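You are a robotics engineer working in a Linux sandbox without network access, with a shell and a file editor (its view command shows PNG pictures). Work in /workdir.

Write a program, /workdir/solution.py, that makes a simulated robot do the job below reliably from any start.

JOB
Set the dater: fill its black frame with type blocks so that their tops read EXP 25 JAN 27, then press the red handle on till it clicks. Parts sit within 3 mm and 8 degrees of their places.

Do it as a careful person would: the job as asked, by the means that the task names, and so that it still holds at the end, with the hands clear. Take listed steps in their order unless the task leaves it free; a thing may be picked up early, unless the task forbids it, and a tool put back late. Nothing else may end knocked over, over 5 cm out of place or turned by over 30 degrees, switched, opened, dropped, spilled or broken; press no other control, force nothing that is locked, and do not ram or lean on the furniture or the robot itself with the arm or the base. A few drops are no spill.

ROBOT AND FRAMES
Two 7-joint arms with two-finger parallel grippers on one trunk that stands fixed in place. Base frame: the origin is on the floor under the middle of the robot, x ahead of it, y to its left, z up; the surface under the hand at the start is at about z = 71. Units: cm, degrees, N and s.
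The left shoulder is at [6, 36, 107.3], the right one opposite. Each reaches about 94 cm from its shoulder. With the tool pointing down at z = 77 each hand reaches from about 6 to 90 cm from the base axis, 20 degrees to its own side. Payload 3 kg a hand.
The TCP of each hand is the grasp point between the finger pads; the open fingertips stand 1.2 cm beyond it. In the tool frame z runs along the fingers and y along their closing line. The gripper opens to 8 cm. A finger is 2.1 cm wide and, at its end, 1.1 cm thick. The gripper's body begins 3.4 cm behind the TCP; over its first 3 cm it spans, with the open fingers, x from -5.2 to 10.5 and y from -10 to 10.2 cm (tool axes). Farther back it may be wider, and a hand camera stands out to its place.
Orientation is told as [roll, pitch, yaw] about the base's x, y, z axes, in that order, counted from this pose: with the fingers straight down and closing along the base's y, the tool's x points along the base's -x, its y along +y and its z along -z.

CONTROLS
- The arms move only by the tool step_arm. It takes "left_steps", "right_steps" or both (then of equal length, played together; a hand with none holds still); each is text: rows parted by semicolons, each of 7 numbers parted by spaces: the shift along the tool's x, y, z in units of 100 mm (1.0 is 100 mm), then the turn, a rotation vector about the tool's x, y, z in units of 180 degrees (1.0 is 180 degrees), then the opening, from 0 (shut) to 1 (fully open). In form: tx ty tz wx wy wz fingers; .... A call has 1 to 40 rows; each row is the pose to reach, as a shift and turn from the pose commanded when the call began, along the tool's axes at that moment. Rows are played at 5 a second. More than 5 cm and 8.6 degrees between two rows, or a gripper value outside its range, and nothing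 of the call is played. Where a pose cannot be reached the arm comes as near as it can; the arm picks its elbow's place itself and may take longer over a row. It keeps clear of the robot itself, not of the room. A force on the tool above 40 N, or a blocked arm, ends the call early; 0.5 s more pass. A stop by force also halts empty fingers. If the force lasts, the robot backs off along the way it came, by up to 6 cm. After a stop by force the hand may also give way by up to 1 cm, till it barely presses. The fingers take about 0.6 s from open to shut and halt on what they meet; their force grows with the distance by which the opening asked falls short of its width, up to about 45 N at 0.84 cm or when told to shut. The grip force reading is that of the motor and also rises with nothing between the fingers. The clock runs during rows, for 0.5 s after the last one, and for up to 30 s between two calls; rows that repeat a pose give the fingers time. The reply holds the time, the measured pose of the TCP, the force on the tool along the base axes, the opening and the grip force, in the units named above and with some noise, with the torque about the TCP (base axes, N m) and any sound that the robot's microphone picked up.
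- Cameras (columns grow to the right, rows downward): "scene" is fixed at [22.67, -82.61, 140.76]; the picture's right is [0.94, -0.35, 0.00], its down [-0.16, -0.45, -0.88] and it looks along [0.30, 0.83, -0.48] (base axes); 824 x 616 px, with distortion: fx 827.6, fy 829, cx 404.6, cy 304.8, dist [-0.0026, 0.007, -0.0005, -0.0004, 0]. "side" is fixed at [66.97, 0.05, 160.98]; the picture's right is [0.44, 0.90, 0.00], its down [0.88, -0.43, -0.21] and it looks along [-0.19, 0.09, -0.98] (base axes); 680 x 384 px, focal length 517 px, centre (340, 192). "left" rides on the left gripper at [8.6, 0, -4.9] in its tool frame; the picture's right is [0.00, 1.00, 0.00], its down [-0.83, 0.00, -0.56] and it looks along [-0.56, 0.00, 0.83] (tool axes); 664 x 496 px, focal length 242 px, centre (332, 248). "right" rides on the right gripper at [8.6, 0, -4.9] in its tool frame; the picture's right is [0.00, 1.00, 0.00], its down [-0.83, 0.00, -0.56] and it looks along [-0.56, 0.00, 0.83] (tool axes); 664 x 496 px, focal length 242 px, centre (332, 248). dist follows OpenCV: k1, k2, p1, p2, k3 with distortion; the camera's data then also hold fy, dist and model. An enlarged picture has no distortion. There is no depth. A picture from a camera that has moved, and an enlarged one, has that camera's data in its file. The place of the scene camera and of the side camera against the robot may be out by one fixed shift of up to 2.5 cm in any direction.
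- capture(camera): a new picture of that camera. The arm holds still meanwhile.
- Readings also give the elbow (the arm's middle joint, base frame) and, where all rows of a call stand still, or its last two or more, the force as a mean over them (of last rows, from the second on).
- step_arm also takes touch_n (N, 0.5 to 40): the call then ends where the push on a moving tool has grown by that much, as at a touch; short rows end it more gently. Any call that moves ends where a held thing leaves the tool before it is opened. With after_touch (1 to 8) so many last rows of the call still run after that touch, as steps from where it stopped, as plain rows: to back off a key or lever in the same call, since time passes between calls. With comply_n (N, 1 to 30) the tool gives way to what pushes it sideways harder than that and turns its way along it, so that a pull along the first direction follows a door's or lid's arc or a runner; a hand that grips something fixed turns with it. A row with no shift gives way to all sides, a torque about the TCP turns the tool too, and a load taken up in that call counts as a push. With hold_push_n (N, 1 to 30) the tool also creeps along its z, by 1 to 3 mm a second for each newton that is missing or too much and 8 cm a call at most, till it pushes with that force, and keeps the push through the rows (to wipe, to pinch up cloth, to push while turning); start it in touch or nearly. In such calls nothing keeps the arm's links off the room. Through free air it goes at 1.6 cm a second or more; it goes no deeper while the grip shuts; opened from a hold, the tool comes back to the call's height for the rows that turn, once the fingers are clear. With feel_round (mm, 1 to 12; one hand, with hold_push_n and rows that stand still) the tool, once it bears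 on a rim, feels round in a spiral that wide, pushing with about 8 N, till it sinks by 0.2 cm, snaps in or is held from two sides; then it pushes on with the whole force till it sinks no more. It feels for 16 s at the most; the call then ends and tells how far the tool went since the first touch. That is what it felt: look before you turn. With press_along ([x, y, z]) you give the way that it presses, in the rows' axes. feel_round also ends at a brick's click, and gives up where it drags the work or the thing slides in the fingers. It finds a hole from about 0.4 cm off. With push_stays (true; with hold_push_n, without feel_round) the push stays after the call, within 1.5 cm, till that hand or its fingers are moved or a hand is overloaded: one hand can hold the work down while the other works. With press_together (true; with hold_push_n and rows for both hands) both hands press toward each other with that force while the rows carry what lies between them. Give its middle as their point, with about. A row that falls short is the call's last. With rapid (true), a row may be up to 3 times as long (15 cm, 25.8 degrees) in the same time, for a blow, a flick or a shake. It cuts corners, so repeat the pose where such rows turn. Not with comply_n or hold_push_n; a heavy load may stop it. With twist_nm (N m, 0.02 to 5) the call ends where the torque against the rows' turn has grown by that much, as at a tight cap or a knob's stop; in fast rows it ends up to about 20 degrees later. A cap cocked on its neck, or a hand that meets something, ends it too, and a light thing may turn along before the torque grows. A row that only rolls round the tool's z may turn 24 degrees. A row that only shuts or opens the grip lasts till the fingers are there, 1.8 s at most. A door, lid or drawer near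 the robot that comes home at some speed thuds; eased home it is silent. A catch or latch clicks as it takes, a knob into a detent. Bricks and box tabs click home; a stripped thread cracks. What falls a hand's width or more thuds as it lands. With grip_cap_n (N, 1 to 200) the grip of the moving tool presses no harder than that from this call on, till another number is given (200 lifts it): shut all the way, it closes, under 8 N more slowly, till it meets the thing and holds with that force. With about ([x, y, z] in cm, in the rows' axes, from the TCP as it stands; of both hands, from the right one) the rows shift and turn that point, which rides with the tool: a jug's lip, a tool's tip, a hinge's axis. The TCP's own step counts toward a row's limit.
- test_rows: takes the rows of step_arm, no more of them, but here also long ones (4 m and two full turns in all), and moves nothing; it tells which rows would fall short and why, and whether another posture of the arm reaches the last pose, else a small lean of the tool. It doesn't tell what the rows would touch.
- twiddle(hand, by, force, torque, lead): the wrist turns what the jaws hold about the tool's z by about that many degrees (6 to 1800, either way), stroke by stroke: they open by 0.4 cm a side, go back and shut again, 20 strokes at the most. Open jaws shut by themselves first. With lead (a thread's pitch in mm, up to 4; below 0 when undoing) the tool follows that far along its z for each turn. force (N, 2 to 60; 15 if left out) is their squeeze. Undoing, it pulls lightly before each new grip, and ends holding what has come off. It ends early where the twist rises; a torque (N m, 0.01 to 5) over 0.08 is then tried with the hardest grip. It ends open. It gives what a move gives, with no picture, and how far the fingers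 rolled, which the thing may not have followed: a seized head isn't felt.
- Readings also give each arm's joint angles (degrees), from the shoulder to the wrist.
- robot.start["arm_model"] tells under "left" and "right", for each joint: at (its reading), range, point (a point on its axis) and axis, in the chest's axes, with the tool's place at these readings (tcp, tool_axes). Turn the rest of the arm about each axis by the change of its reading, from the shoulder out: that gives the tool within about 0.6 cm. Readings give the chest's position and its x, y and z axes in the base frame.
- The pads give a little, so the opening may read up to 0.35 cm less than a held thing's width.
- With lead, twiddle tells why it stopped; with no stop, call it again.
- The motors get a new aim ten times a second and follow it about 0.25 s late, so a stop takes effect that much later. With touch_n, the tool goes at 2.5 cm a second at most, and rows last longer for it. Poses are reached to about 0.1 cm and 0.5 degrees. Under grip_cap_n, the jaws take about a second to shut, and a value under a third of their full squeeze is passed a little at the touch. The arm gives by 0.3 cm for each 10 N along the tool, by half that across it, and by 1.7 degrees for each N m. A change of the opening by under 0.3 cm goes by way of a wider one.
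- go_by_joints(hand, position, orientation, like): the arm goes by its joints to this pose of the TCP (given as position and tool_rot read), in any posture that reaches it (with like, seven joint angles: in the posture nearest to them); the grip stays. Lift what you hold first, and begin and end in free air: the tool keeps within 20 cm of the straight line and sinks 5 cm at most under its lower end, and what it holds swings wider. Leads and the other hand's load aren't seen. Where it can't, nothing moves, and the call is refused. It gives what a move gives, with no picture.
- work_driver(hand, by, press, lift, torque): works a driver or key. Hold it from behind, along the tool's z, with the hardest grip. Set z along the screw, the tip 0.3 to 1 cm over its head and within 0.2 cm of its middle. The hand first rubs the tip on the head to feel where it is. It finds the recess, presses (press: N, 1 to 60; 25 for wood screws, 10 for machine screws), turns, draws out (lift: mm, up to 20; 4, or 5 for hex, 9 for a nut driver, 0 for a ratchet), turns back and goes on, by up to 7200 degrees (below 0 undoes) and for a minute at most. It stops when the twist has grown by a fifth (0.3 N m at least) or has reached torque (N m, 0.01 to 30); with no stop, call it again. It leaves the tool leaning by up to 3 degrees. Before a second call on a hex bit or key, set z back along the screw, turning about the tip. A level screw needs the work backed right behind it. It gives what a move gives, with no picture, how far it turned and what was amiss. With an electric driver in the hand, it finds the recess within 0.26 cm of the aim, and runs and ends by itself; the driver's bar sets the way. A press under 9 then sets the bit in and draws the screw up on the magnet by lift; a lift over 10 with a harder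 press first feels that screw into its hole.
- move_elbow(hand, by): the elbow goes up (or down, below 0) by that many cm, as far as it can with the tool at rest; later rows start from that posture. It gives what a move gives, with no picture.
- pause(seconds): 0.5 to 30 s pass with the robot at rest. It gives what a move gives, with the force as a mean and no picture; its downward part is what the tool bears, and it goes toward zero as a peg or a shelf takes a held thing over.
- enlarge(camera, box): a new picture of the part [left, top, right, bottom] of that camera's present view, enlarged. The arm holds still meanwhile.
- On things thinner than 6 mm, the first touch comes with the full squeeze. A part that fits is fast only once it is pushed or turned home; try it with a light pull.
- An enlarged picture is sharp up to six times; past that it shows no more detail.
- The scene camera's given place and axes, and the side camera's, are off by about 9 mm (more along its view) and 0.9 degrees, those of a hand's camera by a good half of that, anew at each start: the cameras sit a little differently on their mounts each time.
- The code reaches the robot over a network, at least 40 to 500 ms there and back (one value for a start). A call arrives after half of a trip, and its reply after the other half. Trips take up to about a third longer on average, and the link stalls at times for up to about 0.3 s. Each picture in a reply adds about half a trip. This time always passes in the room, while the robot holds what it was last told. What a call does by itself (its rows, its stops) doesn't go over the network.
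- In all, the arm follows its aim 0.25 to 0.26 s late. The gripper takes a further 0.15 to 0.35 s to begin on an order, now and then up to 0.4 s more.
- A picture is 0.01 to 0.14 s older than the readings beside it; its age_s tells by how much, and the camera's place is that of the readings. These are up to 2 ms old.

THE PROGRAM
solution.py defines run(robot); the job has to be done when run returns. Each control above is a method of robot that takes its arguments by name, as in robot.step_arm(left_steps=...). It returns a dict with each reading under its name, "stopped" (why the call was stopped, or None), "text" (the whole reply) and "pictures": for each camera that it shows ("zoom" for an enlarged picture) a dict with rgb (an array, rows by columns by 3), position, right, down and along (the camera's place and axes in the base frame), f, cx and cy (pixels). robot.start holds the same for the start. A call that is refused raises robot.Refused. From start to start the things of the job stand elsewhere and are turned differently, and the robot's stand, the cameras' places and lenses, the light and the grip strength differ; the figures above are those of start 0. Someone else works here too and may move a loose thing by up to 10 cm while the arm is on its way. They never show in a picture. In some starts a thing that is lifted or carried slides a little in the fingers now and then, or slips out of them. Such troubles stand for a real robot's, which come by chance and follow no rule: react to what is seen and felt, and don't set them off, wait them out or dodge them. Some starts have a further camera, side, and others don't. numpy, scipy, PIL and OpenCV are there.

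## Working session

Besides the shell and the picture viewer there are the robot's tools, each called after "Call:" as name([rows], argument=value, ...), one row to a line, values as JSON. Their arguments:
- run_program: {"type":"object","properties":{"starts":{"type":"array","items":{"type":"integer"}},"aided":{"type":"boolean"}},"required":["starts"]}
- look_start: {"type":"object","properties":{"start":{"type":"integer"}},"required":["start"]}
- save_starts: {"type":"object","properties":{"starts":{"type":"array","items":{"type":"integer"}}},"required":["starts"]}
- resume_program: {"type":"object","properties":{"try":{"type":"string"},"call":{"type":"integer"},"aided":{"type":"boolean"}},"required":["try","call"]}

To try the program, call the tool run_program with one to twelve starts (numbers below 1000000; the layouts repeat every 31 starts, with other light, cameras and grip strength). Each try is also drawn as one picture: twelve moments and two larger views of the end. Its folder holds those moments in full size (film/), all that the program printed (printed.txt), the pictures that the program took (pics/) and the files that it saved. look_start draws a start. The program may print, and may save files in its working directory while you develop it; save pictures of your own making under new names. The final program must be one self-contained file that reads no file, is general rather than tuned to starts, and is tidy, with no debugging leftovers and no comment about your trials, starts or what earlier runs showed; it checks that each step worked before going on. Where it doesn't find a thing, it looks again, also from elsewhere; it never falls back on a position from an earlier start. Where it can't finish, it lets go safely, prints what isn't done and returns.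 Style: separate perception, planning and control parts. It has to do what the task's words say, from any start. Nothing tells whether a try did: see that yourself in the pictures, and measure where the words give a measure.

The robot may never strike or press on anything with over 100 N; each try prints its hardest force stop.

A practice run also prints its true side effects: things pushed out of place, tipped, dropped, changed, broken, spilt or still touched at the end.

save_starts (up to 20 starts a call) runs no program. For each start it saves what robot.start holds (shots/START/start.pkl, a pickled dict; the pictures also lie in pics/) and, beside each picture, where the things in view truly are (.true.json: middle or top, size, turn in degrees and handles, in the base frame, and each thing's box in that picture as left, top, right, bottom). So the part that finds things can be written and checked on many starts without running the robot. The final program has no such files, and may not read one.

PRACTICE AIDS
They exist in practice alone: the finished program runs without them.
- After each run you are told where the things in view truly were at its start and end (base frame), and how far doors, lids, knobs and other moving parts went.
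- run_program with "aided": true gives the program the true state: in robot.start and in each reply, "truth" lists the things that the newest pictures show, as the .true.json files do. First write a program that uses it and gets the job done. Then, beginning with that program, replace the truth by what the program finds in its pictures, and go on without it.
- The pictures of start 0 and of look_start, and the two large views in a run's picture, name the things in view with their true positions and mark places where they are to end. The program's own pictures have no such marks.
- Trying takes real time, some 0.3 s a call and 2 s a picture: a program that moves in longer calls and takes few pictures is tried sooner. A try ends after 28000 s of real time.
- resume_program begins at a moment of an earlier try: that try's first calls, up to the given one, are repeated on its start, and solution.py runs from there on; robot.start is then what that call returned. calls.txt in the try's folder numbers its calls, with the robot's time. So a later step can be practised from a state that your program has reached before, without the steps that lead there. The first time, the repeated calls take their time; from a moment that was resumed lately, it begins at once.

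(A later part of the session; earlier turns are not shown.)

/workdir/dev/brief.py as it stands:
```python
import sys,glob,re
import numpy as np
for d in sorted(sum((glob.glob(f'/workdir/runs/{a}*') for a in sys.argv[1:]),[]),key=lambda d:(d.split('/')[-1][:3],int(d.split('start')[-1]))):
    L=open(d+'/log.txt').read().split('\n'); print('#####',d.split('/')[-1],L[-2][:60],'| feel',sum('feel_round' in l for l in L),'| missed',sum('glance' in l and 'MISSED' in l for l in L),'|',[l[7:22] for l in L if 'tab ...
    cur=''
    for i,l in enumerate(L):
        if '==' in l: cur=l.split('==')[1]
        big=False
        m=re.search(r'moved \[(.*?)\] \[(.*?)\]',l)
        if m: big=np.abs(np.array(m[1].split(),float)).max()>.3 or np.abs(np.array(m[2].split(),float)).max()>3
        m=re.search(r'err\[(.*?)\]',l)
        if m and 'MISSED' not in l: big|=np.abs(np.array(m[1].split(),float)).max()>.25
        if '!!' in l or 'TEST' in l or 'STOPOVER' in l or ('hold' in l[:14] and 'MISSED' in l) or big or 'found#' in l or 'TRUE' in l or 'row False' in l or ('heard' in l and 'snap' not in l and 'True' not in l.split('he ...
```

```bash
cd /workdir; for s in 127 129 135 136; do python3 dev/brief.py 036_start$s | grep -v "hold#.*MISSED" | cut -c1-150 | sed -e 's/grasp \[[^]]*\] //' > /tmp/b.txt; head -24 /tmp/b.txt; done
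```

```text
##### 036_start127  598.0 end calls 446 real 451 cpu 93 | feel 1 | missed 1 | ['table 70.97 fra'] ['0.022']
 2 1       64.3 !! SABOTAGE lean 35 [69.88 8.40 80.96 | -90.3 t34.9]
 2 1       65.8 !! Dropped sabotage in fit
 2 1       65.8    TRUE [([45.8, -4.2, 72.5], -61.0, 0), ([70.3, 9.3, 71.7], 106.0, 90)]
 2 1       65.8 !! search 2 near [70.    8.27 80.76]
 2 1      117.9    found#91 ['[45.83 -4.14 73.98 | -60.9 t0.1]', '[71.21 10.57 71.71 | 50.2 t90.0]']
 2 1      133.9 !! Unfinished there is no way to get hold of the 2 block in plan
 5 2      156.2 !! Dropped the part slipped out of the fingers in play
 5 2      156.2    TRUE [([72.9, -9.9, 72.1], -175.0, 90)]
 5 2      156.2 !! search 5 near [75.82  2.19 80.78]
 5 2      227.9    found#171 ['[72.72 -8.30 72.04 | -173.6 t90.0]']
 5 2      254.8   plan STOPOVER cost 28.8 fitter open 2.6 tool [72.77 -8.80 72.84 | -83.6 l15.0] goal [71.50 -7.00 72.07 | -
 5 2      311.8   plan STOPOVER cost 16.1 fitter open 2.6 tool [71.67 -7.38 73.02 | -70.2 l35.0] goal [82.00 18.50 73.97 | 0
 2 4      402.8 !! Unfinished there is no way to get hold of the 2 block in plan
 JAN 3    512.8 row False [[-0.04, -0.01, 0.01], [-0.03, 0.02, 0.03], [0.01, 0.01, -0.03], [-0.0, 0.01, -0.05]]
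 2 1      530.1 !! Unfinished there is no way to get hold of the 2 block in plan
 2 4      549.0 !! Unfinished there is no way to get hold of the 2 block in plan
 JAN 3    553.9 row False [[-0.04, -0.03, -0.0], [0.01, -0.03, 0.05], [-0.02, -0.01, -0.01], [-0.06, -0.04, 0.06]]
 2 1      571.5 !! Unfinished there is no way to get hold of the 2 block in plan
 2 4      590.4 !! Unfinished there is no way to get hold of the 2 block in plan
 JAN 3    595.1 row False [[-0.05, -0.01, 0.01], [0.01, -0.01, 0.06], [-0.01, -0.0, 0.02], [-0.04, -0.01, 0.06]]
##### 036_start129  970.6 end calls 656 real 674 cpu 129 | feel 0 | missed 17 | ['table 71.08 fra'] ['0.019']
 2 1       65.5 !! SABOTAGE lean 55 [67.86 25.18 83.49 | -135.2 t54.9]
 2 1       67.2 !! Dropped sabotage in fit
 2 1       67.2    TRUE [([56.7, 0.8, 72.5], -44.0, 0), ([66.5, 32.1, 71.7], -102.0, 90)]
 2 1       67.2 !! search 2 near [67.83 25.29 83.37]
 2 1      234.4    found#165 ['[56.65 0.65 74.08 | -44.2 t0.0]', '[66.78 33.48 71.69 | -101.9 t90.0]']
 2 1      249.8   plan STOPOVER cost 17.8 fitter open 0.0 tool [66.55 32.40 73.59 | 45.0 l0.0] goal [73.14 39.84 71.69 | -101.9
 2 1      261.6 !! drag [66.78 33.48 71.69 | -101.9 t90.0] -> [73.14 39.84 71.69 | -101.9 t90.0]
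 2 4      359.1    TRUE [([67.9, 27.1, 73.1], -135.0, 0), ([72.3, 37.6, 71.7], -102.0, 90)]
 2 4      359.1 !! search 2 near None
 2 4      483.5    found#345 ['[67.85 26.97 74.56 | -134.5 t0.5]', '[72.60 39.00 71.72 | 76.5 t90.0]']
 2 4      508.2   plan STOPOVER cost 4.3 fitter open 0.0 tool [72.35 37.93 73.62 | -0.0 l0.0] goal [76.07 37.00 71.72 | 76.5 t9
 2 4      529.6 !! drag [72.60 39.00 71.72 | 76.5 t90.0] -> [76.07 37.00 71.72 | 76.5 t90.0]
 2 4      552.4    TRUE [([67.9, 27.1, 73.1], -135.0, 0), ([75.3, 36.0, 71.7], -102.0, 90)]
 2 4      552.4 !! search 2 near [72.6  39.   71.72]
 2 4      600.8    found#414 ['[67.85 26.97 74.56 | -134.5 t0.5]', '[75.57 37.39 71.69 | 76.8 t90.0]']
 2 4      627.7   plan STOPOVER cost 1.9 fitter open 0.0 tool [75.32 36.32 73.59 | 60.0 l0.0] goal [78.40 34.56 71.69 | 76.8 t9
 2 4      651.3 !! drag [75.57 37.39 71.69 | 76.8 t90.0] -> [78.40 34.56 71.69 | 76.8 t90.0]
 2 4      676.4    TRUE [([67.9, 27.1, 73.1], -135.0, 0), ([77.8, 33.5, 71.7], -102.0, 90)]
 2 4      676.4 !! search 2 near [75.57 37.39 71.69]
 2 4      748.3    found#502 ['[67.84 26.99 74.64 | -134.7 t0.6]', '[78.02 34.91 71.71 | -101.0 t90.0]']
 2 4      774.5   plan STOPOVER cost 29.9 fitter open 3.4 tool [77.81 33.83 72.67 | -101.0 l0.0] goal [79.00 30.50 71.78 | -
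 2 4      830.1   plan STOPOVER cost 17.7 fitter open 3.4 tool [78.89 29.71 72.82 | -100.0 l35.0] goal [82.00 32.00 74.08 | 
 2 4      857.6   hold#568 moved [-0.05  0.03  0.18] [-0.1 -0.7  0.1] [82.00 31.87 80.54 | 100.1 t0.7]  err[-0.01 -0.01 -0.26] yaw0.1 tilt 0
##### 036_start135 1196.5 end calls 853 real 856 cpu 202 | feel 0 | missed 7 | ['table 70.90 fra'] ['0.030', '0.038']
 2 1       55.9 !! SABOTAGE lean 45 [73.11 0.99 80.70 | 173.8 t45.2]
 2 1       57.5 !! Dropped sabotage in fit
 2 1       57.5    TRUE [([68.1, -5.7, 71.7], -150.0, 90), ([61.9, 0.2, 72.5], 8.0, 0)]
 2 1       57.5 !! search 2 near [72.96  1.   80.83]
 2 1      104.2    found#84 ['[61.88 0.15 73.90 | 7.9 t3.1]', '[66.83 -6.65 71.62 | 35.3 t90.0]']
 5 2      155.9   plan STOPOVER cost 14.8 HELPER open 2.6 tool [75.91 -15.61 73.70 | 106.1 l0.0] goal [73.00 -5.50 73.90 | 140.
 2 4      273.4   plan STOPOVER cost 45.0 fitter open 3.4 tool [67.49 -6.18 72.67 | -144.7 l5.0] goal [73.00 -5.50 71.60 | -
 2 4      293.2 !! Setback the fingers met something on their way down in reach_for
 2 4      294.9 !! unwind from [67.44 -6.21 78.78 | -144.8 l4.9] [26.1, 56.9, 12.6, 74.6, -20.2, 49.2, -98.6]
 2 4      330.9   plan STOPOVER cost 44.9 fitter open 3.4 tool [67.49 -6.18 72.67 | 35.3 l5.0] goal [73.00 -5.50 71.60 | -20
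 2 4      349.9 !! Setback the fingers met something on their way down in reach_for
 2 4      351.6 !! unwind from [67.39 -6.30 78.78 | 35.3 l4.9] [40.8, 56.0, -7.5, 75.6, 2.2, 46.7, 70.5]
 2 4      385.0   plan STOPOVER cost 48.8 HELPER open 3.4 tool [67.73 -6.01 72.81 | 35.3 l15.0] goal [73.00 -5.50 71.60 | -2
 2 4      468.5   plan STOPOVER cost 40.5 fitter open 3.4 tool [73.31 -5.51 72.62 | -20.1 l30.0] goal [82.00 18.50 73.90 | -
 2 4      491.8 !! Setback the fingers met something on their way down in reach_for
 2 4      493.6 !! unwind from [73.35 -5.53 79.10 | -20.1 l30.1] [42.9, 57.8, -12.8, 84.6, 6.7, 9.6, 12.4]
 2 4      507.1 !! Unfinished the 2 block could not be fitted: the fingers met something on their way down in bring
 7 5      523.2   plan STOPOVER cost 23.0 HELPER open 3.4 tool [66.58 -27.12 73.70 | 127.4 l5.0] goal [58.00 -26.50 73.90 | 140
 7 5      548.7 !! Dropped the part slipped out of the fingers in play
 7 5      548.7    TRUE [([58.0, -26.5, 72.5], 140.0, 0)]
 7 5      548.7 !! search 7 near [ 57.7  -26.28  80.25]
 7 5      551.5    found#378 ['[58.03 -26.42 73.90 | 139.7 t0.0]']
 EXP 0    627.5   plan STOPOVER cost 12.4 fitter open 3.4 tool [70.38 -17.89 73.70 | -66.8 l20.0] goal [80.50 15.50 73.90 | 120
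##### 036_start136  994.4 end calls 587 real 656 cpu 131 | feel 2 | missed 4 | ['table 70.91 fra'] ['0.017', '0.023']
 2 1       73.1   plan STOPOVER cost 12.1 fitter open 2.6 tool [83.91 -0.52 73.71 | 165.2 l30.0] goal [74.50 0.50 73.91 | -1
 2 1       98.3 !! SABOTAGE lean 55 [75.95 0.36 83.02 | -100.6 t54.7]
 2 1      100.2 !! Dropped sabotage in put_down
 2 1      100.2    TRUE [([82.2, -6.8, 72.4], -48.0, 120), ([62.5, -24.2, 72.5], -19.0, 0)]
 2 1      100.2 !! search 2 near [75.36  0.39 83.08]
 2 1      168.7    found#107 ['[62.58 -24.09 74.14 | -18.9 t0.3]', '[81.24 -5.91 71.65 | -39.6 t117.8]']
 2 1      197.2   plan STOPOVER cost 38.0 fitter open 3.4 tool [81.88 -6.40 73.34 | -45.6 l38.1] goal [73.00 0.50 71.61 | -4
 2 1      255.3   plan STOPOVER cost 25.0 HELPER open 3.4 tool [73.37 0.14 72.66 | -39.7 l35.0] goal [74.50 -1.00 73.91 | -8
 2 1      304.9 !! Setback the fingers met something on their way down in reach_for
 2 1      306.9 !! unwind from [73.34 0.10 79.17 | -39.7 l34.9] [44.3, 58.8, -15.4, 75.6, -31.6, 42.7, 99.6]
 2 1      357.8   plan STOPOVER cost 32.3 fitter open 3.4 tool [73.83 -0.24 72.57 | -39.7 l0.0] goal [74.50 2.00 71.61 | -20
 2 4      474.4    TRUE [([71.7, -6.7, 71.7], 143.0, 90), ([75.0, 12.9, 73.1], -135.0, 0)]
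 2 4      474.4 !! search 2 near None
 2 4      532.5    found#318 ['[75.08 12.92 74.54 | -134.7 t0.2]', '[70.58 -5.70 71.64 | -38.5 t90.0]']
 2 4      565.0   plan STOPOVER cost 34.6 fitter open 3.4 tool [71.21 -6.20 72.83 | -38.5 l15.0] goal [73.00 2.00 71.61 | -2
 2 4      646.5   plan STOPOVER cost 25.0 HELPER open 3.4 tool [73.29 1.88 72.64 | -19.8 l30.0] goal [74.50 -1.00 73.91 | -8
 2 4      695.7 !! Setback the place on the table is not free in put_down
 2 4      711.3 !! Setback the place on the table is not free in put_down
 2 4      745.4 !! unwind from [61.22 6.99 79.85 | 160.1 l60.0] [65.4, 50.5, -22.5, 97.3, -75.2, 40.8, -43.6]
```

```bash
cd /workdir && python3 dev/brief.py 036_start134 | grep -v "hold#.*MISSED" | sed -e 's/grasp \[[^]]*\] //' | cut -c1-170  > /tmp/b.txt; head -44 /tmp/b.txt
```

```text
##### 036_start134 1998.9 end calls 1068 real 1539 cpu 546 | feel 0 | missed 3 | ['table 70.92 fra'] ['0.021', '0.040']
 2 1       62.7   plan STOPOVER cost 12.7 HELPER open 2.6 tool [77.98 -9.11 73.72 | 151.0 l0.0] goal [65.50 -14.50 73.92 | -120.0 t0.0]
 2 1      107.5 !! SABOTAGE lean 55 [71.17 -12.00 84.17 | -120.0 t55.0]
 2 1      109.1 !! Dropped sabotage in put_down
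 2 1      109.1    TRUE [([66.5, -10.0, 71.7], -31.0, 90), ([74.1, -16.3, 71.7], 170.0, 90)]
 2 1      109.1 !! search 2 near [ 71.11 -12.08  84.05]
 2 1      165.5    found#117 ['[71.63 -15.85 73.92 | 170.9 t0.0]', '[75.56 -16.48 71.65 | 172.2 t90.0]']
 2 1      217.2   plan STOPOVER cost 46.0 HELPER open 3.4 tool [74.07 -16.27 72.77 | -7.8 l10.0] goal [64.00 -17.50 71.62 | -120.0 t90.0]
 2 1      243.1 !! Setback the fingers met something on their way down in reach_for
 2 1      245.0 !! unwind from [74.01 -16.36 78.89 | -7.7 l10.0] [7.5, 47.3, 9.7, 94.6, -21.5, 31.0, 39.0]
 2 1      291.3   plan STOPOVER cost 46.3 HELPER open 3.4 tool [74.47 -16.33 72.70 | 172.2 l5.0] goal [74.50 -8.50 71.62 | 20.0 t90.0]
 2 1      320.3 !! Setback the fingers met something on their way down in reach_for
 2 1      322.1 !! unwind from [74.43 -16.23 78.78 | 172.1 l5.0] [-6.8, 53.6, 28.0, 87.9, -36.3, 42.9, -135.1]
 2 1      374.1   plan STOPOVER cost 48.2 HELPER open 3.4 tool [74.47 -16.33 72.77 | -7.8 l10.0] goal [64.00 -17.50 71.62 | -120.0 t90.0]
 2 1      400.7 !! Setback the fingers met something on their way down in reach_for
 2 1      402.5 !! unwind from [74.42 -16.45 78.88 | -7.7 l10.1] [11.3, 55.8, 5.4, 73.1, -0.7, 60.6, 22.7]
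 2 1      415.8 !! Unfinished the 2 block could not be fitted: the fingers met something on their way down in bring
 5 2      440.4   plan STOPOVER cost 13.6 fitter open 2.6 tool [79.14 -4.39 73.72 | 177.9 l25.0] goal [74.50 -4.00 73.92 | -80.0 t0.0]
 2 4      539.0   plan STOPOVER cost 49.4 HELPER open 3.4 tool [74.47 -16.33 72.84 | 172.2 l15.0] goal [73.00 -8.50 71.62 | 40.0 t90.0]
 2 4      575.8 !! Setback the fingers met something on their way down in reach_for
 2 4      577.4 !! unwind from [74.53 -16.33 78.98 | 172.2 l14.8] [-5.0, 64.4, 31.8, 64.9, -24.1, 71.4, -147.4]
 2 4      633.6   plan STOPOVER cost 57.0 HELPER open 3.4 tool [73.77 -16.23 72.64 | 172.2 l25.0] goal [64.00 -16.00 71.62 | -160.0 t90.0]
 2 4      669.4 !! Setback the fingers met something on their way down in reach_for
 2 4      671.2 !! unwind from [73.84 -16.20 79.02 | 172.2 l25.1] [2.8, 46.5, 12.5, 99.5, -59.3, 19.1, -108.3]
 2 4      725.0   plan STOPOVER cost 57.4 HELPER open 4.2 tool [74.07 -16.27 72.31 | 82.2 l0.0] goal [74.50 -5.50 71.62 | -100.0 t90.0]
 2 4      755.2 !! Setback the fingers met something on their way down in reach_for
 2 4      756.9 !! unwind from [74.07 -16.25 78.75 | 82.2 l0.2] [2.5, 51.6, 16.8, 85.6, -18.8, 45.6, -55.7]
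 2 4      770.0 !! Unfinished the 2 block could not be fitted: the fingers met something on their way down in bring
 JAN 3    881.3 row False [[-0.06, -0.05, 0.03], [-0.07, -0.02, 0.04], [0.01, 0.03, 0.01], [-0.03, 0.01, 0.01]]
 2 1      907.3   plan STOPOVER cost 58.5 HELPER open 3.4 tool [73.77 -16.23 72.67 | -7.8 l30.0] goal [74.50 -4.00 71.62 | -100.0 t90.0]
 2 1      936.8 !! Setback the fingers met something on their way down in reach_for
 2 1      938.6 !! unwind from [73.82 -16.19 79.06 | -7.6 l29.9] [32.7, 47.0, -18.9, 105.8, -21.6, 2.7, 51.6]
 2 1      987.9   plan STOPOVER cost 61.8 HELPER open 4.2 tool [74.07 -16.27 72.67 | 82.2 l30.0] goal [74.50 -8.50 71.62 | 20.0 t90.0]
 2 1     1018.2 !! Setback the fingers met something on their way down in reach_for
 2 1     1019.9 !! unwind from [74.17 -16.33 79.09 | 82.2 l29.9] [18.1, 60.7, 6.8, 65.0, -32.9, 74.0, -45.1]
 2 1     1068.7   plan STOPOVER cost 64.4 HELPER open 4.2 tool [74.07 -16.27 72.67 | -97.8 l30.0] goal [74.50 -8.50 71.62 | 20.0 t90.0]
 2 1     1098.2 !! Setback the fingers met something on their way down in reach_for
 2 1     1099.9 !! unwind from [74.08 -16.29 79.10 | -98.0 l30.0] [5.5, 48.2, 8.3, 92.6, 39.7, 36.3, 76.6]
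 2 1     1112.8 !! Unfinished the 2 block could not be fitted: the fingers met something on their way down in bring
 2 4     1144.7   plan STOPOVER cost 66.1 HELPER open 2.8 tool [73.77 -16.23 72.70 | 172.2 l45.0] goal [71.50 -7.00 71.62 | -80.0 t90.0]
 2 4     1175.6 !! Setback the fingers met something on their way down in reach_for
 2 4     1177.4 !! unwind from [73.88 -16.28 79.13 | 172.3 l45.1] [25.2, 47.0, -13.1, 96.1, -108.8, 10.2, -47.1]
 2 4     1234.6   plan STOPOVER cost 75.1 HELPER open 3.4 tool [74.07 -16.27 72.77 | -7.8 l10.0] goal [73.00 -7.00 71.62 | -100.0 t90.0]
 2 4     1266.8 !! Setback the fingers met something on their way down in reach_for
```

```bash
cd /workdir; ls; ls src dev; wc -l src/*; ls runs | tail -30
```

```text
dev
pics
runs
shots
solution.py
src
start0
dev:
G.pkl
ba.pkl
brief.py
build.py
col0.py
col1.py
collect.py
ed.py
exp_base.py
hooks.py
layouts.py
lint.py
m_scene.png
m_side.png
mkglyph.py
mont.py
pics.py
poly.py
reach.py
rect.py
rectified.pkl
sheet.py
sol.py
src_J
src_K
summ.py
t1.png
t2.png
t_avg.py
t_ba.py
t_dbg.py
t_dim.py
t_dim2.py
t_flat.py
t_follow.py
t_fr.py
t_handle.py
t_head.py
t_held.py
t_hold.py
t_labels.py
t_lean.py
t_lie.py
t_miss.py
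t_plan.py
t_q.py
t_res.py
t_scene.py
t_shapes.py
t_single.py
t_size.py
t_topple.py
t_type.py
t_up.py
t_why.py
tile.py
x_drop.py
x_handle.py
x_hide.py
x_lean.py
x_support.py

src:
a_geo.py
b_things.py
c_labels.py
d_shapes.py
e_scene.py
f_plan.py
g_control.py
glyphs.txt
h_lookout.py
i_job.py
   127 src/a_geo.py
    94 src/b_things.py
   315 src/c_labels.py
   293 src/d_shapes.py
   159 src/e_scene.py
   508 src/f_plan.py
   212 src/g_control.py
    43 src/glyphs.txt
   217 src/h_lookout.py
   238 src/i_job.py
  2206 total
031_start116
032_start100
032_start101
032_start102
032_start103
032_start104
032_start126
032_start96
032_start97
032_start98
032_start99
033_start102
033_start124
033_start125
033_start133
034_start102
035_start127
035_start128
035_start129
035_start130
035_start131
035_start132
035_start134
035_start135
036_start127
036_start129
036_start130
036_start134
036_start135
036_start136
```

```bash
cd /workdir; cat src/g_control.py
```

```text
# ======================================================================================
# Control
# ======================================================================================

FULL_OPENING, ROWS_PER_CALL = 8.0, 20
FREE_STEP, CARRY_STEP, FEELING_STEP = 4.0, 1.6, 0.3  # in cm a row
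TOUCH, PAD_GIVE = 4.0, 0.1
SWINGING_ROOM = 12.0  # under a hand that goes by its joints


class Setback(Exception):
    """A step didn't work out, but may on another try."""


class Cramped(Setback):
    """A pose is out of reach in the arm's present posture, but not in another one."""


class Dropped(Exception):
    """The held part has left the fingers."""


class Unfinished(Exception):
    """The job can't be taken any further."""


@dataclass
class Hold:
    """A part between the fingers, and its pose in the tool's axes."""

    part: Part
    pose: np.ndarray
    width: float


class Arm:
    """One arm with its gripper and its camera."""

    def __init__(self, robot, side):
        self.robot, self.side, self.sign = robot, side, 1 if side == "left" else -1
        start = robot.start
        shoulder = np.array(start["arm_model"][side]["point"][0]) @ np.array(start["chest axes"])
        self.reach = Reach(shoulder + start["chest position"], -45 * self.sign)
        self.parking = tool_pose(self.reach.shoulder + (29, 4 * self.sign, -2), 0)
        self.mount = Mount()
        self.hold = None
        self.read(start)
        self.aim, self.opening = self.pose, min(self.gap, FULL_OPENING)
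        self.lens = View(start["pictures"][side], self.mount)
        self.camera_in_tool = np.linalg.inv(self.pose) @ self.lens.told

    def read(self, reply):
        rot = Rotation.from_euler("xyz", reply[f"{self.side}_tool_rot"], degrees=True).as_matrix()
        self.pose = make_pose(rot @ TOOL_DOWN, reply[f"{self.side}_position"])
        self.gap = reply[f"{self.side}_finger_gap"]
        self.stopped = reply["stopped"] or ""
        self.clicked = any(line.startswith("heard") and ("snap" in line or "click" in line)
                           for line in reply["text"].splitlines())

    def held_pose(self):
        return self.pose @ self.hold.pose

    def points(self):
        """Points of the gripper and of what it holds, in the tool's axes."""
        if self.hold is None:
            return gripper_points(self.opening)
        load = place_points(self.hold.pose, self.hold.part.corners())
        return np.vstack([gripper_points(self.gap), load])

    # ---- Moves ----

    def rows(self, poses):
        steps = [np.linalg.inv(self.aim) @ pose for pose in poses]
        rows = [(*step[:3, 3] / 10, *turn_vector(step[:3, :3]) / 180, self.opening / FULL_OPENING)
                for step in steps]
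        return {f"{self.side}_steps": "; ".join(" ".join(f"{value:.5f}" for value in row)
                                                for row in rows)}

    def check_reach(self, poses):
        verdict = self.robot.test_rows(**self.rows(poses))["text"]
        if "every row is in reach" not in verdict:
            raise (Cramped if "another posture" in verdict else Setback)("a pose is out of reach")

    def play(self, poses, tested=True, **options):
        """Goes through the poses; tells whether the tool got to the last one."""
        for first in range(0, len(poses), ROWS_PER_CALL):
            batch = poses[first:first + ROWS_PER_CALL]
            if tested:
                self.check_reach(batch)
            self.read(self.robot.step_arm(**self.rows(batch + batch[-1:] * 2), **options))
            arrived = not self.stopped and is_near(batch[-1], self.pose, 0.9, 3)
            self.aim = between(batch[-1], self.pose, 0.5) if arrived else self.pose
            if self.hold and ("left the tool" in self.stopped or self.gap < self.hold.width - 0.7):
                self.hold = None
                raise Dropped("the part slipped out of the fingers")
            if not arrived:
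                return False
        return True

    def glide(self, goal):
        """Goes straight to a pose through free air."""
        if not self.play(self.reach.line(self.aim, goal, CARRY_STEP)):
            raise Setback("the hand was stopped on its way")

    def rise(self, floor, points=None):
        """Lifts the gripper and what it holds, or just these points, above the floor."""
        top = raised(self.aim, self.points() if points is None else points, floor)
        if distance(top, self.aim) > 0.15:
            self.play(self.reach.line(self.aim, top, CARRY_STEP), tested=False)

    def travel(self, goal, floor, opening=None):
        """Goes to the goal, or to right above it, keeping everything above the floor."""
        self.rise(floor)
        self.opening = self.opening if opening is None else opening
        try:
            self.follow_route(goal, floor)
        except Cramped:
            self.unwind(floor)
            self.follow_route(goal, floor)

    def follow_route(self, goal, floor):
        step = CARRY_STEP if self.hold else FREE_STEP
        for _ in range(3):
            if self.play(self.reach.route(self.aim, goal, self.points(), floor, step)):
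                return
            if self.stopped:
                break
        raise Setback("the hand was stopped on its way")

    def unwind(self, floor):
        """Goes well above the floor and back to the posture that the arm started in."""
        self.rise(floor + SWINGING_ROOM)
        with suppress(self.robot.Refused):
            self.read(self.robot.go_by_joints(
                hand=self.side, position=self.robot.start[f"{self.side}_position"],
                orientation=self.robot.start[f"{self.side}_tool_rot"],
                like=self.robot.start[f"{self.side}_joint angles"]))
            self.aim = self.pose

    def lower(self, goal, slack, tested=True):
        """Goes slowly towards a pose till it touches; tells whether it got within the slack.

        A first touch may be a mere graze, so it goes on for as long as that gets it further.
        """
        if lean_of(goal) > STEEP_LEAN:
            self.read(self.robot.move_elbow(hand=self.side, by=20))
        left = self.pose[2, 3] - goal[2, 3]
        for _ in range(4):
            self.play(self.reach.line(self.aim, goal, FEELING_STEP), tested, touch_n=TOUCH)
            before, left = left, self.pose[2, 3] - goal[2, 3]
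            if left < slack or left > before - 0.15 or self.clicked:
                break
        return left < slack

    def press(self, force, **options):
        """Pushes straight down with that force."""
        down = [round(float(value), 4) for value in -self.pose[2, :3]]
        self.play([self.aim] * 3, tested=False, hold_push_n=force, press_along=down, **options)
        self.aim = self.pose

    def drag(self, shift):
        """Moves sideways while it bears lightly on what is under the fingertips."""
        poses = self.reach.line(self.aim, shifted(self.aim, shift), 0.45)
        self.play([self.aim] * 2 + poses, tested=False, hold_push_n=3)
        self.aim = self.pose

    # ---- Fingers ----

    def set_opening(self, opening):
        self.opening = opening
        self.play([self.aim], tested=False)

    def grip(self, part, holds):
        """Shuts the fingers on a part and makes sure that they have it in one of these holds."""
        opening = self.opening
        self.set_opening(0.0)
        hold, width = min(holds, key=lambda each: abs(each[1] - PAD_GIVE - self.gap))
        if abs(width - PAD_GIVE - self.gap) > 0.38:
            self.set_opening(opening)
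            raise Setback("the fingers did not close squarely on the part")
        pose = np.linalg.inv(hold)
        pose[[0, 2], 3] = (np.linalg.inv(self.pose) @ part.pose)[[0, 2], 3]
        self.hold = Hold(part, pose, width)

    def release(self):
        """Lets go, and returns the part with the pose that it was left in."""
        part = self.hold.part
        part.pose, part.resolution, self.hold = self.held_pose(), 0.0, None
        self.set_opening(self.gap + 1.0)
        return part

    # ---- Camera ----

    def camera_place(self):
        return (self.pose @ self.camera_in_tool)[:3, 3]

    def picture(self):
        return View(self.robot.capture(camera=self.side)["pictures"][self.side], self.mount)

    def enlarged(self, middle, share):
        """A picture of that share of the view's width, around a pixel."""
        size = np.clip(share, 1 / 6, 1) * self.lens.size
        corner = np.clip(middle - size / 2, 0, self.lens.size - size)
        box = [int(value) for value in (*corner, *corner + size)]
        return View(self.robot.enlarge(camera=self.side, box=box)["pictures"]["zoom"], self.mount)

    def close_up(self, target, width):
        """A picture about that many cm wide around a point."""
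        self.lens.told = self.pose @ self.camera_in_tool
        pixels = width * self.lens.f / np.linalg.norm(target - self.camera_place())
        return self.enlarged(self.lens.project(target), pixels / self.lens.size[0])
```

```bash
cd /workdir; cat src/i_job.py; cat src/h_lookout.py
```

```text
# ======================================================================================
# The job
# ======================================================================================

FILLING_ORDER = (1, 2, 4, 5, 0, 3)
ROUNDS = 3
STEPS, SETBACKS = 10, 3  # at the most, for one part in one round
HOVER = 3.4  # over its seat, where a part is lined up
ENTERED = 0.75  # over its seat, from where a block slides home by itself


class Job:
    def __init__(self, robot):
        self.scene = Scene()
        self.arms = [Arm(robot, "left"), Arm(robot, "right")]
        self.lookout = Lookout(self.scene, self.arms)
        self.fitter, self.helper = self.arms
        self.shunned = defaultdict(list)  # for each part's name, tool poses that did not work
        self.clicked = False
        self.trouble = "a block does not stay in its place"

    @property
    def arm(self):
        return self.lookout.arm

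    def do(self):
        self.lookout.first_survey()
        frame = self.scene.frame[:3, 3]
        self.fitter, self.helper = sorted(
            self.arms, key=lambda arm: np.linalg.norm(arm.reach.shoulder - frame))
        if not (any(self.fill_frame() for _ in range(ROUNDS))
                and any(self.attempt(None) for _ in range(ROUNDS))):
            raise Unfinished(self.trouble)

    def fill_frame(self):
        """Goes once through the pockets; tells whether the row then reads as it should."""
        for pocket in FILLING_ORDER:
            self.attempt(pocket)
        return self.lookout.read_row()

    def attempt(self, pocket):
        """Tells whether a seat could be filled; if not, it is left for the next round."""
        try:
            self.bring(pocket)
        except Unfinished as trouble:
            self.trouble = trouble
            self.free_hand()
        return self.is_home(pocket)

    def is_home(self, pocket):
        return self.scene.seated(pocket) is not None and (pocket is not None or self.clicked)

    def bring(self, pocket):
        """Gets the right part into a seat, trying anew after a drop or a setback."""
        name, last_place, setbacks, trouble = name_for(pocket), None, 0, "it does not stay in place"
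        for _ in range(STEPS):
            if self.is_home(pocket) or setbacks == SETBACKS:
                break
            part = self.scene.loose(pocket)
            try:
                self.lookout.take(self.fitter, self.scene.frame[:3, 3])
                if part is None:
                    self.lookout.search(name, last_place)
                else:
                    last_place = part.pose[:3, 3]
                    self.move(part, pocket)
            except Dropped as drop:
                last_place, trouble = self.arm.pose[:3, 3], drop
                self.lookout.search(name, last_place)
            except Setback as setback:
                last_place, trouble, setbacks = self.arm.pose[:3, 3], setback, setbacks + 1
                self.free_hand()
                self.arm.unwind(self.scene.floor())
                self.lookout.map_table()
        if not self.is_home(pocket):
            raise Unfinished(f"{describe(name)} could not be fitted: {trouble}")

    def planner(self, part, pocket):
        return Planner(self.scene, part, self.scene.seat(pocket), self.fitter.reach,
                       self.helper.reach, self.shunned[part.name])

    def plan(self, part, pocket):
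        """The best transfer for this part; the table is looked over before it is relied on."""
        found = self.planner(part, pocket).transfers()
        if not (found and found[0].final):
            self.lookout.map_table()
            found = self.planner(part, pocket).transfers()
        if not found:
            raise Unfinished(f"there is no way to get hold of {describe(part.name)}")
        return found[0]

    def move(self, part, pocket):
        """One step that brings the part into its seat or nearer to that."""
        if not self.lookout.inspect(part) or self.is_home(pocket):
            return
        transfer = self.plan(part, pocket)
        arm = self.fitter if transfer.reach is self.fitter.reach else self.helper
        self.lookout.take(arm, part.pose[:3, 3])
        if not self.reach_for(part, transfer):
            return
        if transfer.width == 0:
            self.drag(part, transfer.goal)
        else:
            self.pick(part, transfer)
            if transfer.final:
                self.fit(transfer.goal, pocket)
            else:
                self.put_down(transfer.goal, transfer.hold)
        arm.rise(self.scene.floor())
        self.lookout.confirm(part)

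    def reach_for(self, part, transfer):
        """Brings the fingers to the part, unless it is no longer where it was planned for."""
        arm, scene, planned = self.arm, self.scene, part.pose
        self.shunned[part.name].append(planned @ transfer.grasp)
        arm.travel(planned @ transfer.grasp, scene.floor(), transfer.opening)
        if not (self.lookout.confirm(part) and is_near(part.pose, planned, 0.6, 8)):
            self.shunned[part.name].pop()
            return False
        tool = part.pose @ transfer.grasp
        arm.travel(approach(tool, arm.points(), scene.floor()), scene.floor())
        if not arm.lower(tool, 0.3 if transfer.final else 0.45):
            raise Setback("the fingers met something on their way down")
        return True

    def pick(self, part, transfer):
        self.arm.grip(part, transfer.holds(part))
        self.shunned[part.name].pop()
        self.scene.forget(part)

    def drag(self, part, goal):
        self.arm.drag((goal - part.pose)[:3, 3] * (1, 1, 0))
        part.pose, part.resolution = goal, 0.0

    def carry(self, tool):
        self.arm.travel(tool, self.scene.floor(self.arm.hold.part))

    def let_go(self):
        self.scene.parts.append(self.arm.release())

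    def fit(self, seat, pocket):
        """Sets the held part into its seat and lets go of it."""
        arm, scene = self.arm, self.scene
        offset = np.linalg.inv(scene.frame) @ seat
        for attempt in range(3):
            if attempt == 1 and not self.lookout.measure_frame(scene.frame):
                self.lookout.find_frame([])
            seat = scene.frame @ offset
            hover = shifted(seat @ np.linalg.inv(arm.hold.pose), UP * HOVER)
            self.carry(hover)
            arm.lower(hover, 0.25)
            self.lookout.check_hold()
            tool = seat @ np.linalg.inv(arm.hold.pose)
            rim, gripper = scene.frame[2, 3], gripper_points(arm.gap)
            goal = raised(shifted(tool, -0.4 * UP), gripper, rim + 0.1)
            short = goal[2, 3] - tool[2, 3]
            if short > ENTERED:
                raise Setback("the part sits too deep in the fingers")
            arm.glide(shifted(tool, UP * HOVER))
            arm.lower(goal, (0.2 if pocket is None else ENTERED) - short)
            if self.press_handle(seat) if pocket is None else self.sink_block(seat):
                arm.rise(rim + 0.25, gripper)
                self.let_go()
                return
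        raise Setback("it does not go in")

    def height_over(self, seat):
        return self.arm.held_pose()[2, 3] - seat[2, 3]

    def sink_block(self, seat):
        """Presses on the block, then feels for the pocket, if need be; tells whether it is in."""
        for way in ({}, {"feel_round": 3}):
            if self.height_over(seat) > ENTERED:
                self.arm.press(7, **way)
        self.lookout.check_hold()
        return is_near(self.arm.held_pose(), seat, ENTERED + 0.1, 8)

    def press_handle(self, seat):
        """Presses the handle till it clicks; tells whether it is on."""
        arm = self.arm
        if not arm.clicked and self.height_over(seat) > 0.3:
            arm.press(8, feel_round=3)
        if not arm.clicked and self.height_over(seat) < 0.7:
            arm.press(22)
        self.clicked = arm.clicked or abs(self.height_over(seat)) < 0.2
        return self.clicked

    def put_down(self, rest, hold):
        """Sets the held part down on the table, as planned for this hold, and lets go of it."""
        arm, part, table = self.arm, self.arm.hold.part, self.scene.table
        self.shunned[part.name].append(rest @ hold)
        self.carry(rest @ hold)
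        self.lookout.check_hold()
        rest = set_down(part, rest @ hold @ arm.hold.pose, rest[:3, :3], table)
        tool = rest @ np.linalg.inv(arm.hold.pose)
        self.carry(tool)
        if not arm.lower(shifted(tool, -0.6 * UP), 1.1):
            self.scene.note_clutter(arm.pose[:3, 3])
            raise Setback("the place on the table is not free")
        self.shunned[part.name].pop()
        self.let_go()
        part.pose = laid_flat(part, part.pose, table)

    def free_hand(self):
        """Puts down what the hand holds, on a free place if it can, and lifts it clear."""
        arm = self.arm
        for last_try in (False, False, True):
            if arm.hold is None:
                break
            arm.hold.part.pose, hold = arm.held_pose(), np.linalg.inv(arm.hold.pose)
            rest = self.planner(arm.hold.part, None).place_aside(arm.reach, hold, arm.gap + 1.0)
            with suppress(Setback, Dropped):
                if rest is None or last_try:
                    arm.lower(shifted(arm.aim, UP * (self.scene.table - arm.aim[2, 3])), 0, False)
                    self.let_go()
                else:
                    self.put_down(rest, hold)
        arm.rise(self.scene.floor())

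    def withdraw(self):
        self.free_hand()
        self.arm.rise(self.scene.table + HIGH_FLOOR)

    def left_undone(self):
        empty = [text for pocket, (text, _) in enumerate(POCKETS)
                 if self.scene.frame is None or not self.scene.seated(pocket)]
        return [f"setting the {text} block" for text in empty] + ["pressing the handle on"]


def run(robot):
    job = Job(robot)
    try:
        job.do()
        print("The dater reads EXP 25 JAN 27 and its handle is on.")
    except Exception as reason:  # whatever it is, the hand is to let go and get clear
        print(f"Stopped: {reason}. Not done: {', '.join(job.left_undone())}.")
    job.withdraw()

# ======================================================================================
# Looking about
# ======================================================================================

# Camera places (x, y) and yaws from which the table in front of the robot is taken in.
STATIONS = ((38, 0, 0), (60, 16, 0), (58, -4, -25))
MORE_STATIONS = ((62, 30, -80), (52, -22, 50), (74, 6, -150), (40, 22, 0), (44, -22, -20))
STATION_HEIGHT, HIGH_FLOOR = 32.0, 20.0  # over the table
TILES = lattice((0.328, 0.672), (0.193, 0.455))

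# Yaws against the arm, leans of the tool and distances for calibrating a camera.
CALIBRATION_POSES = ((80, (15, 0, 0), 17), (0, (0, -20, 0), 22),
                     (-90, (-15, 10, 0), 17), (-170, (0, -10, 0), 20))
CALIBRATED = 0.08


class Lookout:
    """Takes the cameras to where they see things, and keeps the scene up to date."""

    def __init__(self, scene, arms):
        self.scene, self.arms = scene, arms
        self.arm = arms[0]  # the one at work; the other one is parked

    def take(self, arm, target):
        """Makes this the arm at work, high above the target, with its camera calibrated."""
        if arm is not self.arm:
            self.arm.travel(self.arm.parking, self.scene.table + HIGH_FLOOR)
            self.arm = arm
            place = (arm.parking[:3, 3] + 2 * target) / 3
            arm.travel(tool_pose(place, 0), self.scene.table + HIGH_FLOOR)
        if np.isinf(arm.mount.doubt):
            self.calibrate([])

    def stations(self, stations):
        """Takes the camera to one station after the other, as far as they are in reach."""
        for x, y, yaw in stations:
            place = (x, y * self.arm.sign, self.scene.table + STATION_HEIGHT)
            rot = tool_pose(place, yaw * self.arm.sign)[:3, :3]
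            with suppress(Setback):
                self.arm.travel(camera_at(place, rot), self.scene.table + HIGH_FLOOR)
                yield

    def read_tiles(self):
        """The labels in the whole view, picture by picture."""
        return [read_labels(self.arm.enlarged(tile * self.arm.lens.size, 0.385)) for tile in TILES]

    def first_survey(self):
        """Calibrates the camera and finds the table, the frame and the parts."""
        scene, (arm, other) = self.scene, self.arms
        other.travel(other.parking, scene.table + HIGH_FLOOR)
        views, pictures = [], []
        for stations in (STATIONS, MORE_STATIONS):
            for _ in self.stations(stations):
                views.append(arm.picture())
                pictures += self.read_tiles()
            if len({each.text for sightings in pictures for each in sightings}) > 3:
                break
        for sightings in pictures:
            scene.note_blocks(sightings)
        scene.parts = self.calibrate([each for sightings in pictures for each in sightings])
        self.find_frame(views)
        for sightings in pictures:
            scene.note_blocks(sightings)
        for view in views[::-1]:
            if scene.note_handle(view, WORK_MIDDLE, WORK_REACH - 10):
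                break
        scene.note_bare_table(views)

    def calibrate(self, sightings):
        """Looks at groups of blocks from all sides till the camera's place is known."""
        arm, scene = self.arm, self.scene
        places = np.reshape([part.pose[:3, 3] for part in scene.parts if part.name != HANDLE],
                            (-1, 3))
        close = np.linalg.norm(places[:, None] - places, axis=-1) < 8
        away = np.linalg.norm((places - arm.reach.shoulder)[:, :2], axis=1)
        merits = close.sum(axis=1) - 0.15 * np.abs(away - 58)
        for _ in range(min(len(places), 3)):
            group = close[merits.argmax()]
            merits[group] -= 2
            target = places[group].mean(axis=0)
            for tool in calibration_views(arm, target):
                with suppress(Setback):
                    arm.travel(tool, scene.floor() + 2)
                    sightings = sightings + read_labels(arm.close_up(target, 19))
            blocks = calibrate(arm.mount, sightings)
            if arm.mount.doubt < CALIBRATED:
                return blocks
        if arm.mount.doubt > 3 * CALIBRATED:
            raise Unfinished("too few type blocks were seen to calibrate the camera")
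        return blocks

    def map_table(self):
        """Sees anew where the table is bare and where the handle stands."""
        views = [self.arm.picture() for _ in self.stations(STATIONS)]
        for handle in self.scene.named(HANDLE):
            any(self.scene.note_handle(view, handle.pose[:3, 3], 12) for view in views[::-1])
        self.scene.note_bare_table(views)

    def find_frame(self, views):
        """Spots the frame in these or in further pictures, and measures it from above."""
        for stations in ((), STATIONS, MORE_STATIONS):
            views = views + [self.arm.picture() for _ in self.stations(stations)]
            spots = [spot_frame(view, WORK_MIDDLE, WORK_REACH - 10, self.scene.table)
                     for view in views]
            score, pose = max(spots, key=lambda spot: spot[0], default=(0, None))
            if score > 0.45 and self.measure_frame(pose):
                return
            views = []
        raise Unfinished("the frame was not found")

    def measure_frame(self, guess):
        arm, scene = self.arm, self.scene
        place = guess[:3, 3] + UP * 18.5
        yaws = heading(guess[:3, 0]) + np.array([90, -90, 60, -60, 120, -120])
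        tools = [camera_at(place, tool_pose(place, yaw)[:3, :3]) for yaw in yaws]
        for tool in sorted(tools, key=lambda each: arm.reach.cost(each) > 1):
            with suppress(Setback):
                arm.travel(tool, scene.floor())
                pose = measure_frame(arm.close_up(guess[:3, 3], 24), guess[:3, 3], scene.table)
                if pose is not None:
                    scene.note_frame(pose)
                    return True
        return False

    def go_to_see(self, target, floor, **wishes):
        """Takes the camera to where it sees a point; returns the direction it sees it in."""
        for tool in viewpoints(self.arm.reach, target, floor, self.arm.pose, **wishes):
            with suppress(Setback):
                self.arm.travel(tool, floor)
                break
        return unit(target - self.arm.camera_place())

    def glance(self, part):
        """Tells whether the part is seen, from here, about where it was."""
        place = part.pose[:3, 3]
        if part.name == HANDLE:
            return self.scene.note_handle(self.arm.close_up(place, 24), place, 3)
        view = self.arm.close_up(place, 12)
        return part in self.scene.note_blocks(read_labels(view)) or shows_fallen(view, part)

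    def inspect(self, part):
        """Takes a close look at a part, from up to three sides; forgets it if it is gone."""
        rays, top, turns = [], part.pose[:3, 2], quarter_turns(part.pose)
        for facing in ((UP, UP, UP), (top, top, -top), (-top, -top, -top))[turns]:
            rays.append(self.go_to_see(part.pose[:3, 3], self.scene.floor() + 1, avoid=rays,
                                       slant=50 if turns == 1 else 35, facing=facing,
                                       span=20 if part.name == HANDLE else 15))
            if self.glance(part):
                return True
        self.scene.forget(part)
        return False

    def confirm(self, part):
        return self.glance(part) or self.inspect(part)

    def search(self, name, last_place):
        """Looks for a part, first where it last was, then further off."""
        if not any(self.look_round(name, place) for place in self.scene.search_places(last_place)):
            raise Unfinished(f"{describe(name)} was not found")

    def look_round(self, name, place):
        """Whether a further such part is seen from some side; a red type gets a closer look."""
        scene, known, views = self.scene, len(self.scene.named(name)), []
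        for width in (30, 12):
            rays = []
            for _ in range(5):
                rays.append(self.go_to_see(place, scene.table + 11, avoid=rays, slant=45, span=22))
                if name == HANDLE:
                    scene.note_handle(self.arm.picture(), place, 16)
                else:
                    views.append(self.arm.close_up(place, width))
                    scene.note_blocks(read_labels(views[-1]))
                if len(scene.named(name)) > known:
                    return True
            hidden = scene.hidden_block(views, name)
            if hidden is None:
                return False
            place = hidden.pose[:3, 3]
        scene.parts.append(hidden)
        return True

    def check_hold(self):
        """Measures how the part sits in the fingers, if the camera can tell."""
        arm, name, expected = self.arm, self.arm.hold.part.name, self.arm.held_pose()
        if name == HANDLE:
            view = arm.close_up(expected[:3, 3], 22)
            pose, agreed = fit_red_box(view, expected, HANDLE_SIZE, HELD_LEEWAY)
            pose = pose if agreed > HANDLE_AGREES else None
        else:
            pose = held_label_pose(arm.close_up(expected[:3, 3], 6.5), name, expected, arm.pose)
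        if pose is not None:
            arm.hold.pose = np.linalg.inv(arm.pose) @ pose

    def read_row(self):
        """Looks at every block in the frame anew; tells whether they read as they should."""
        scene, middle = self.scene, self.scene.frame[:3, 3]
        blocks = [scene.seated(pocket) for pocket in range(len(POCKETS))]
        self.go_to_see(middle, scene.floor() + 1, slant=30, span=18)
        seen = scene.note_blocks(read_labels(self.arm.close_up(middle, 19)))
        for pocket, block in enumerate(blocks):
            if block and not (block in seen and scene.seated(pocket)):
                self.inspect(block)
        return all(scene.seated(pocket) for pocket in range(len(POCKETS)))


def describe(name):
    return "the handle" if name == HANDLE else f"the {name} block"


def calibration_views(arm, target):
    azimuth = heading(target - arm.reach.shoulder)
    for yaw, lean, away in CALIBRATION_POSES:
        rot = tool_pose(target, azimuth + yaw * arm.sign)[:3, :3] @ turn(lean)
        tool = camera_at(target - away * rot @ unit(np.array([-0.4, 0, 0.9])), rot)
        if arm.reach.cost(tool) < NEVER:
            yield tool
```

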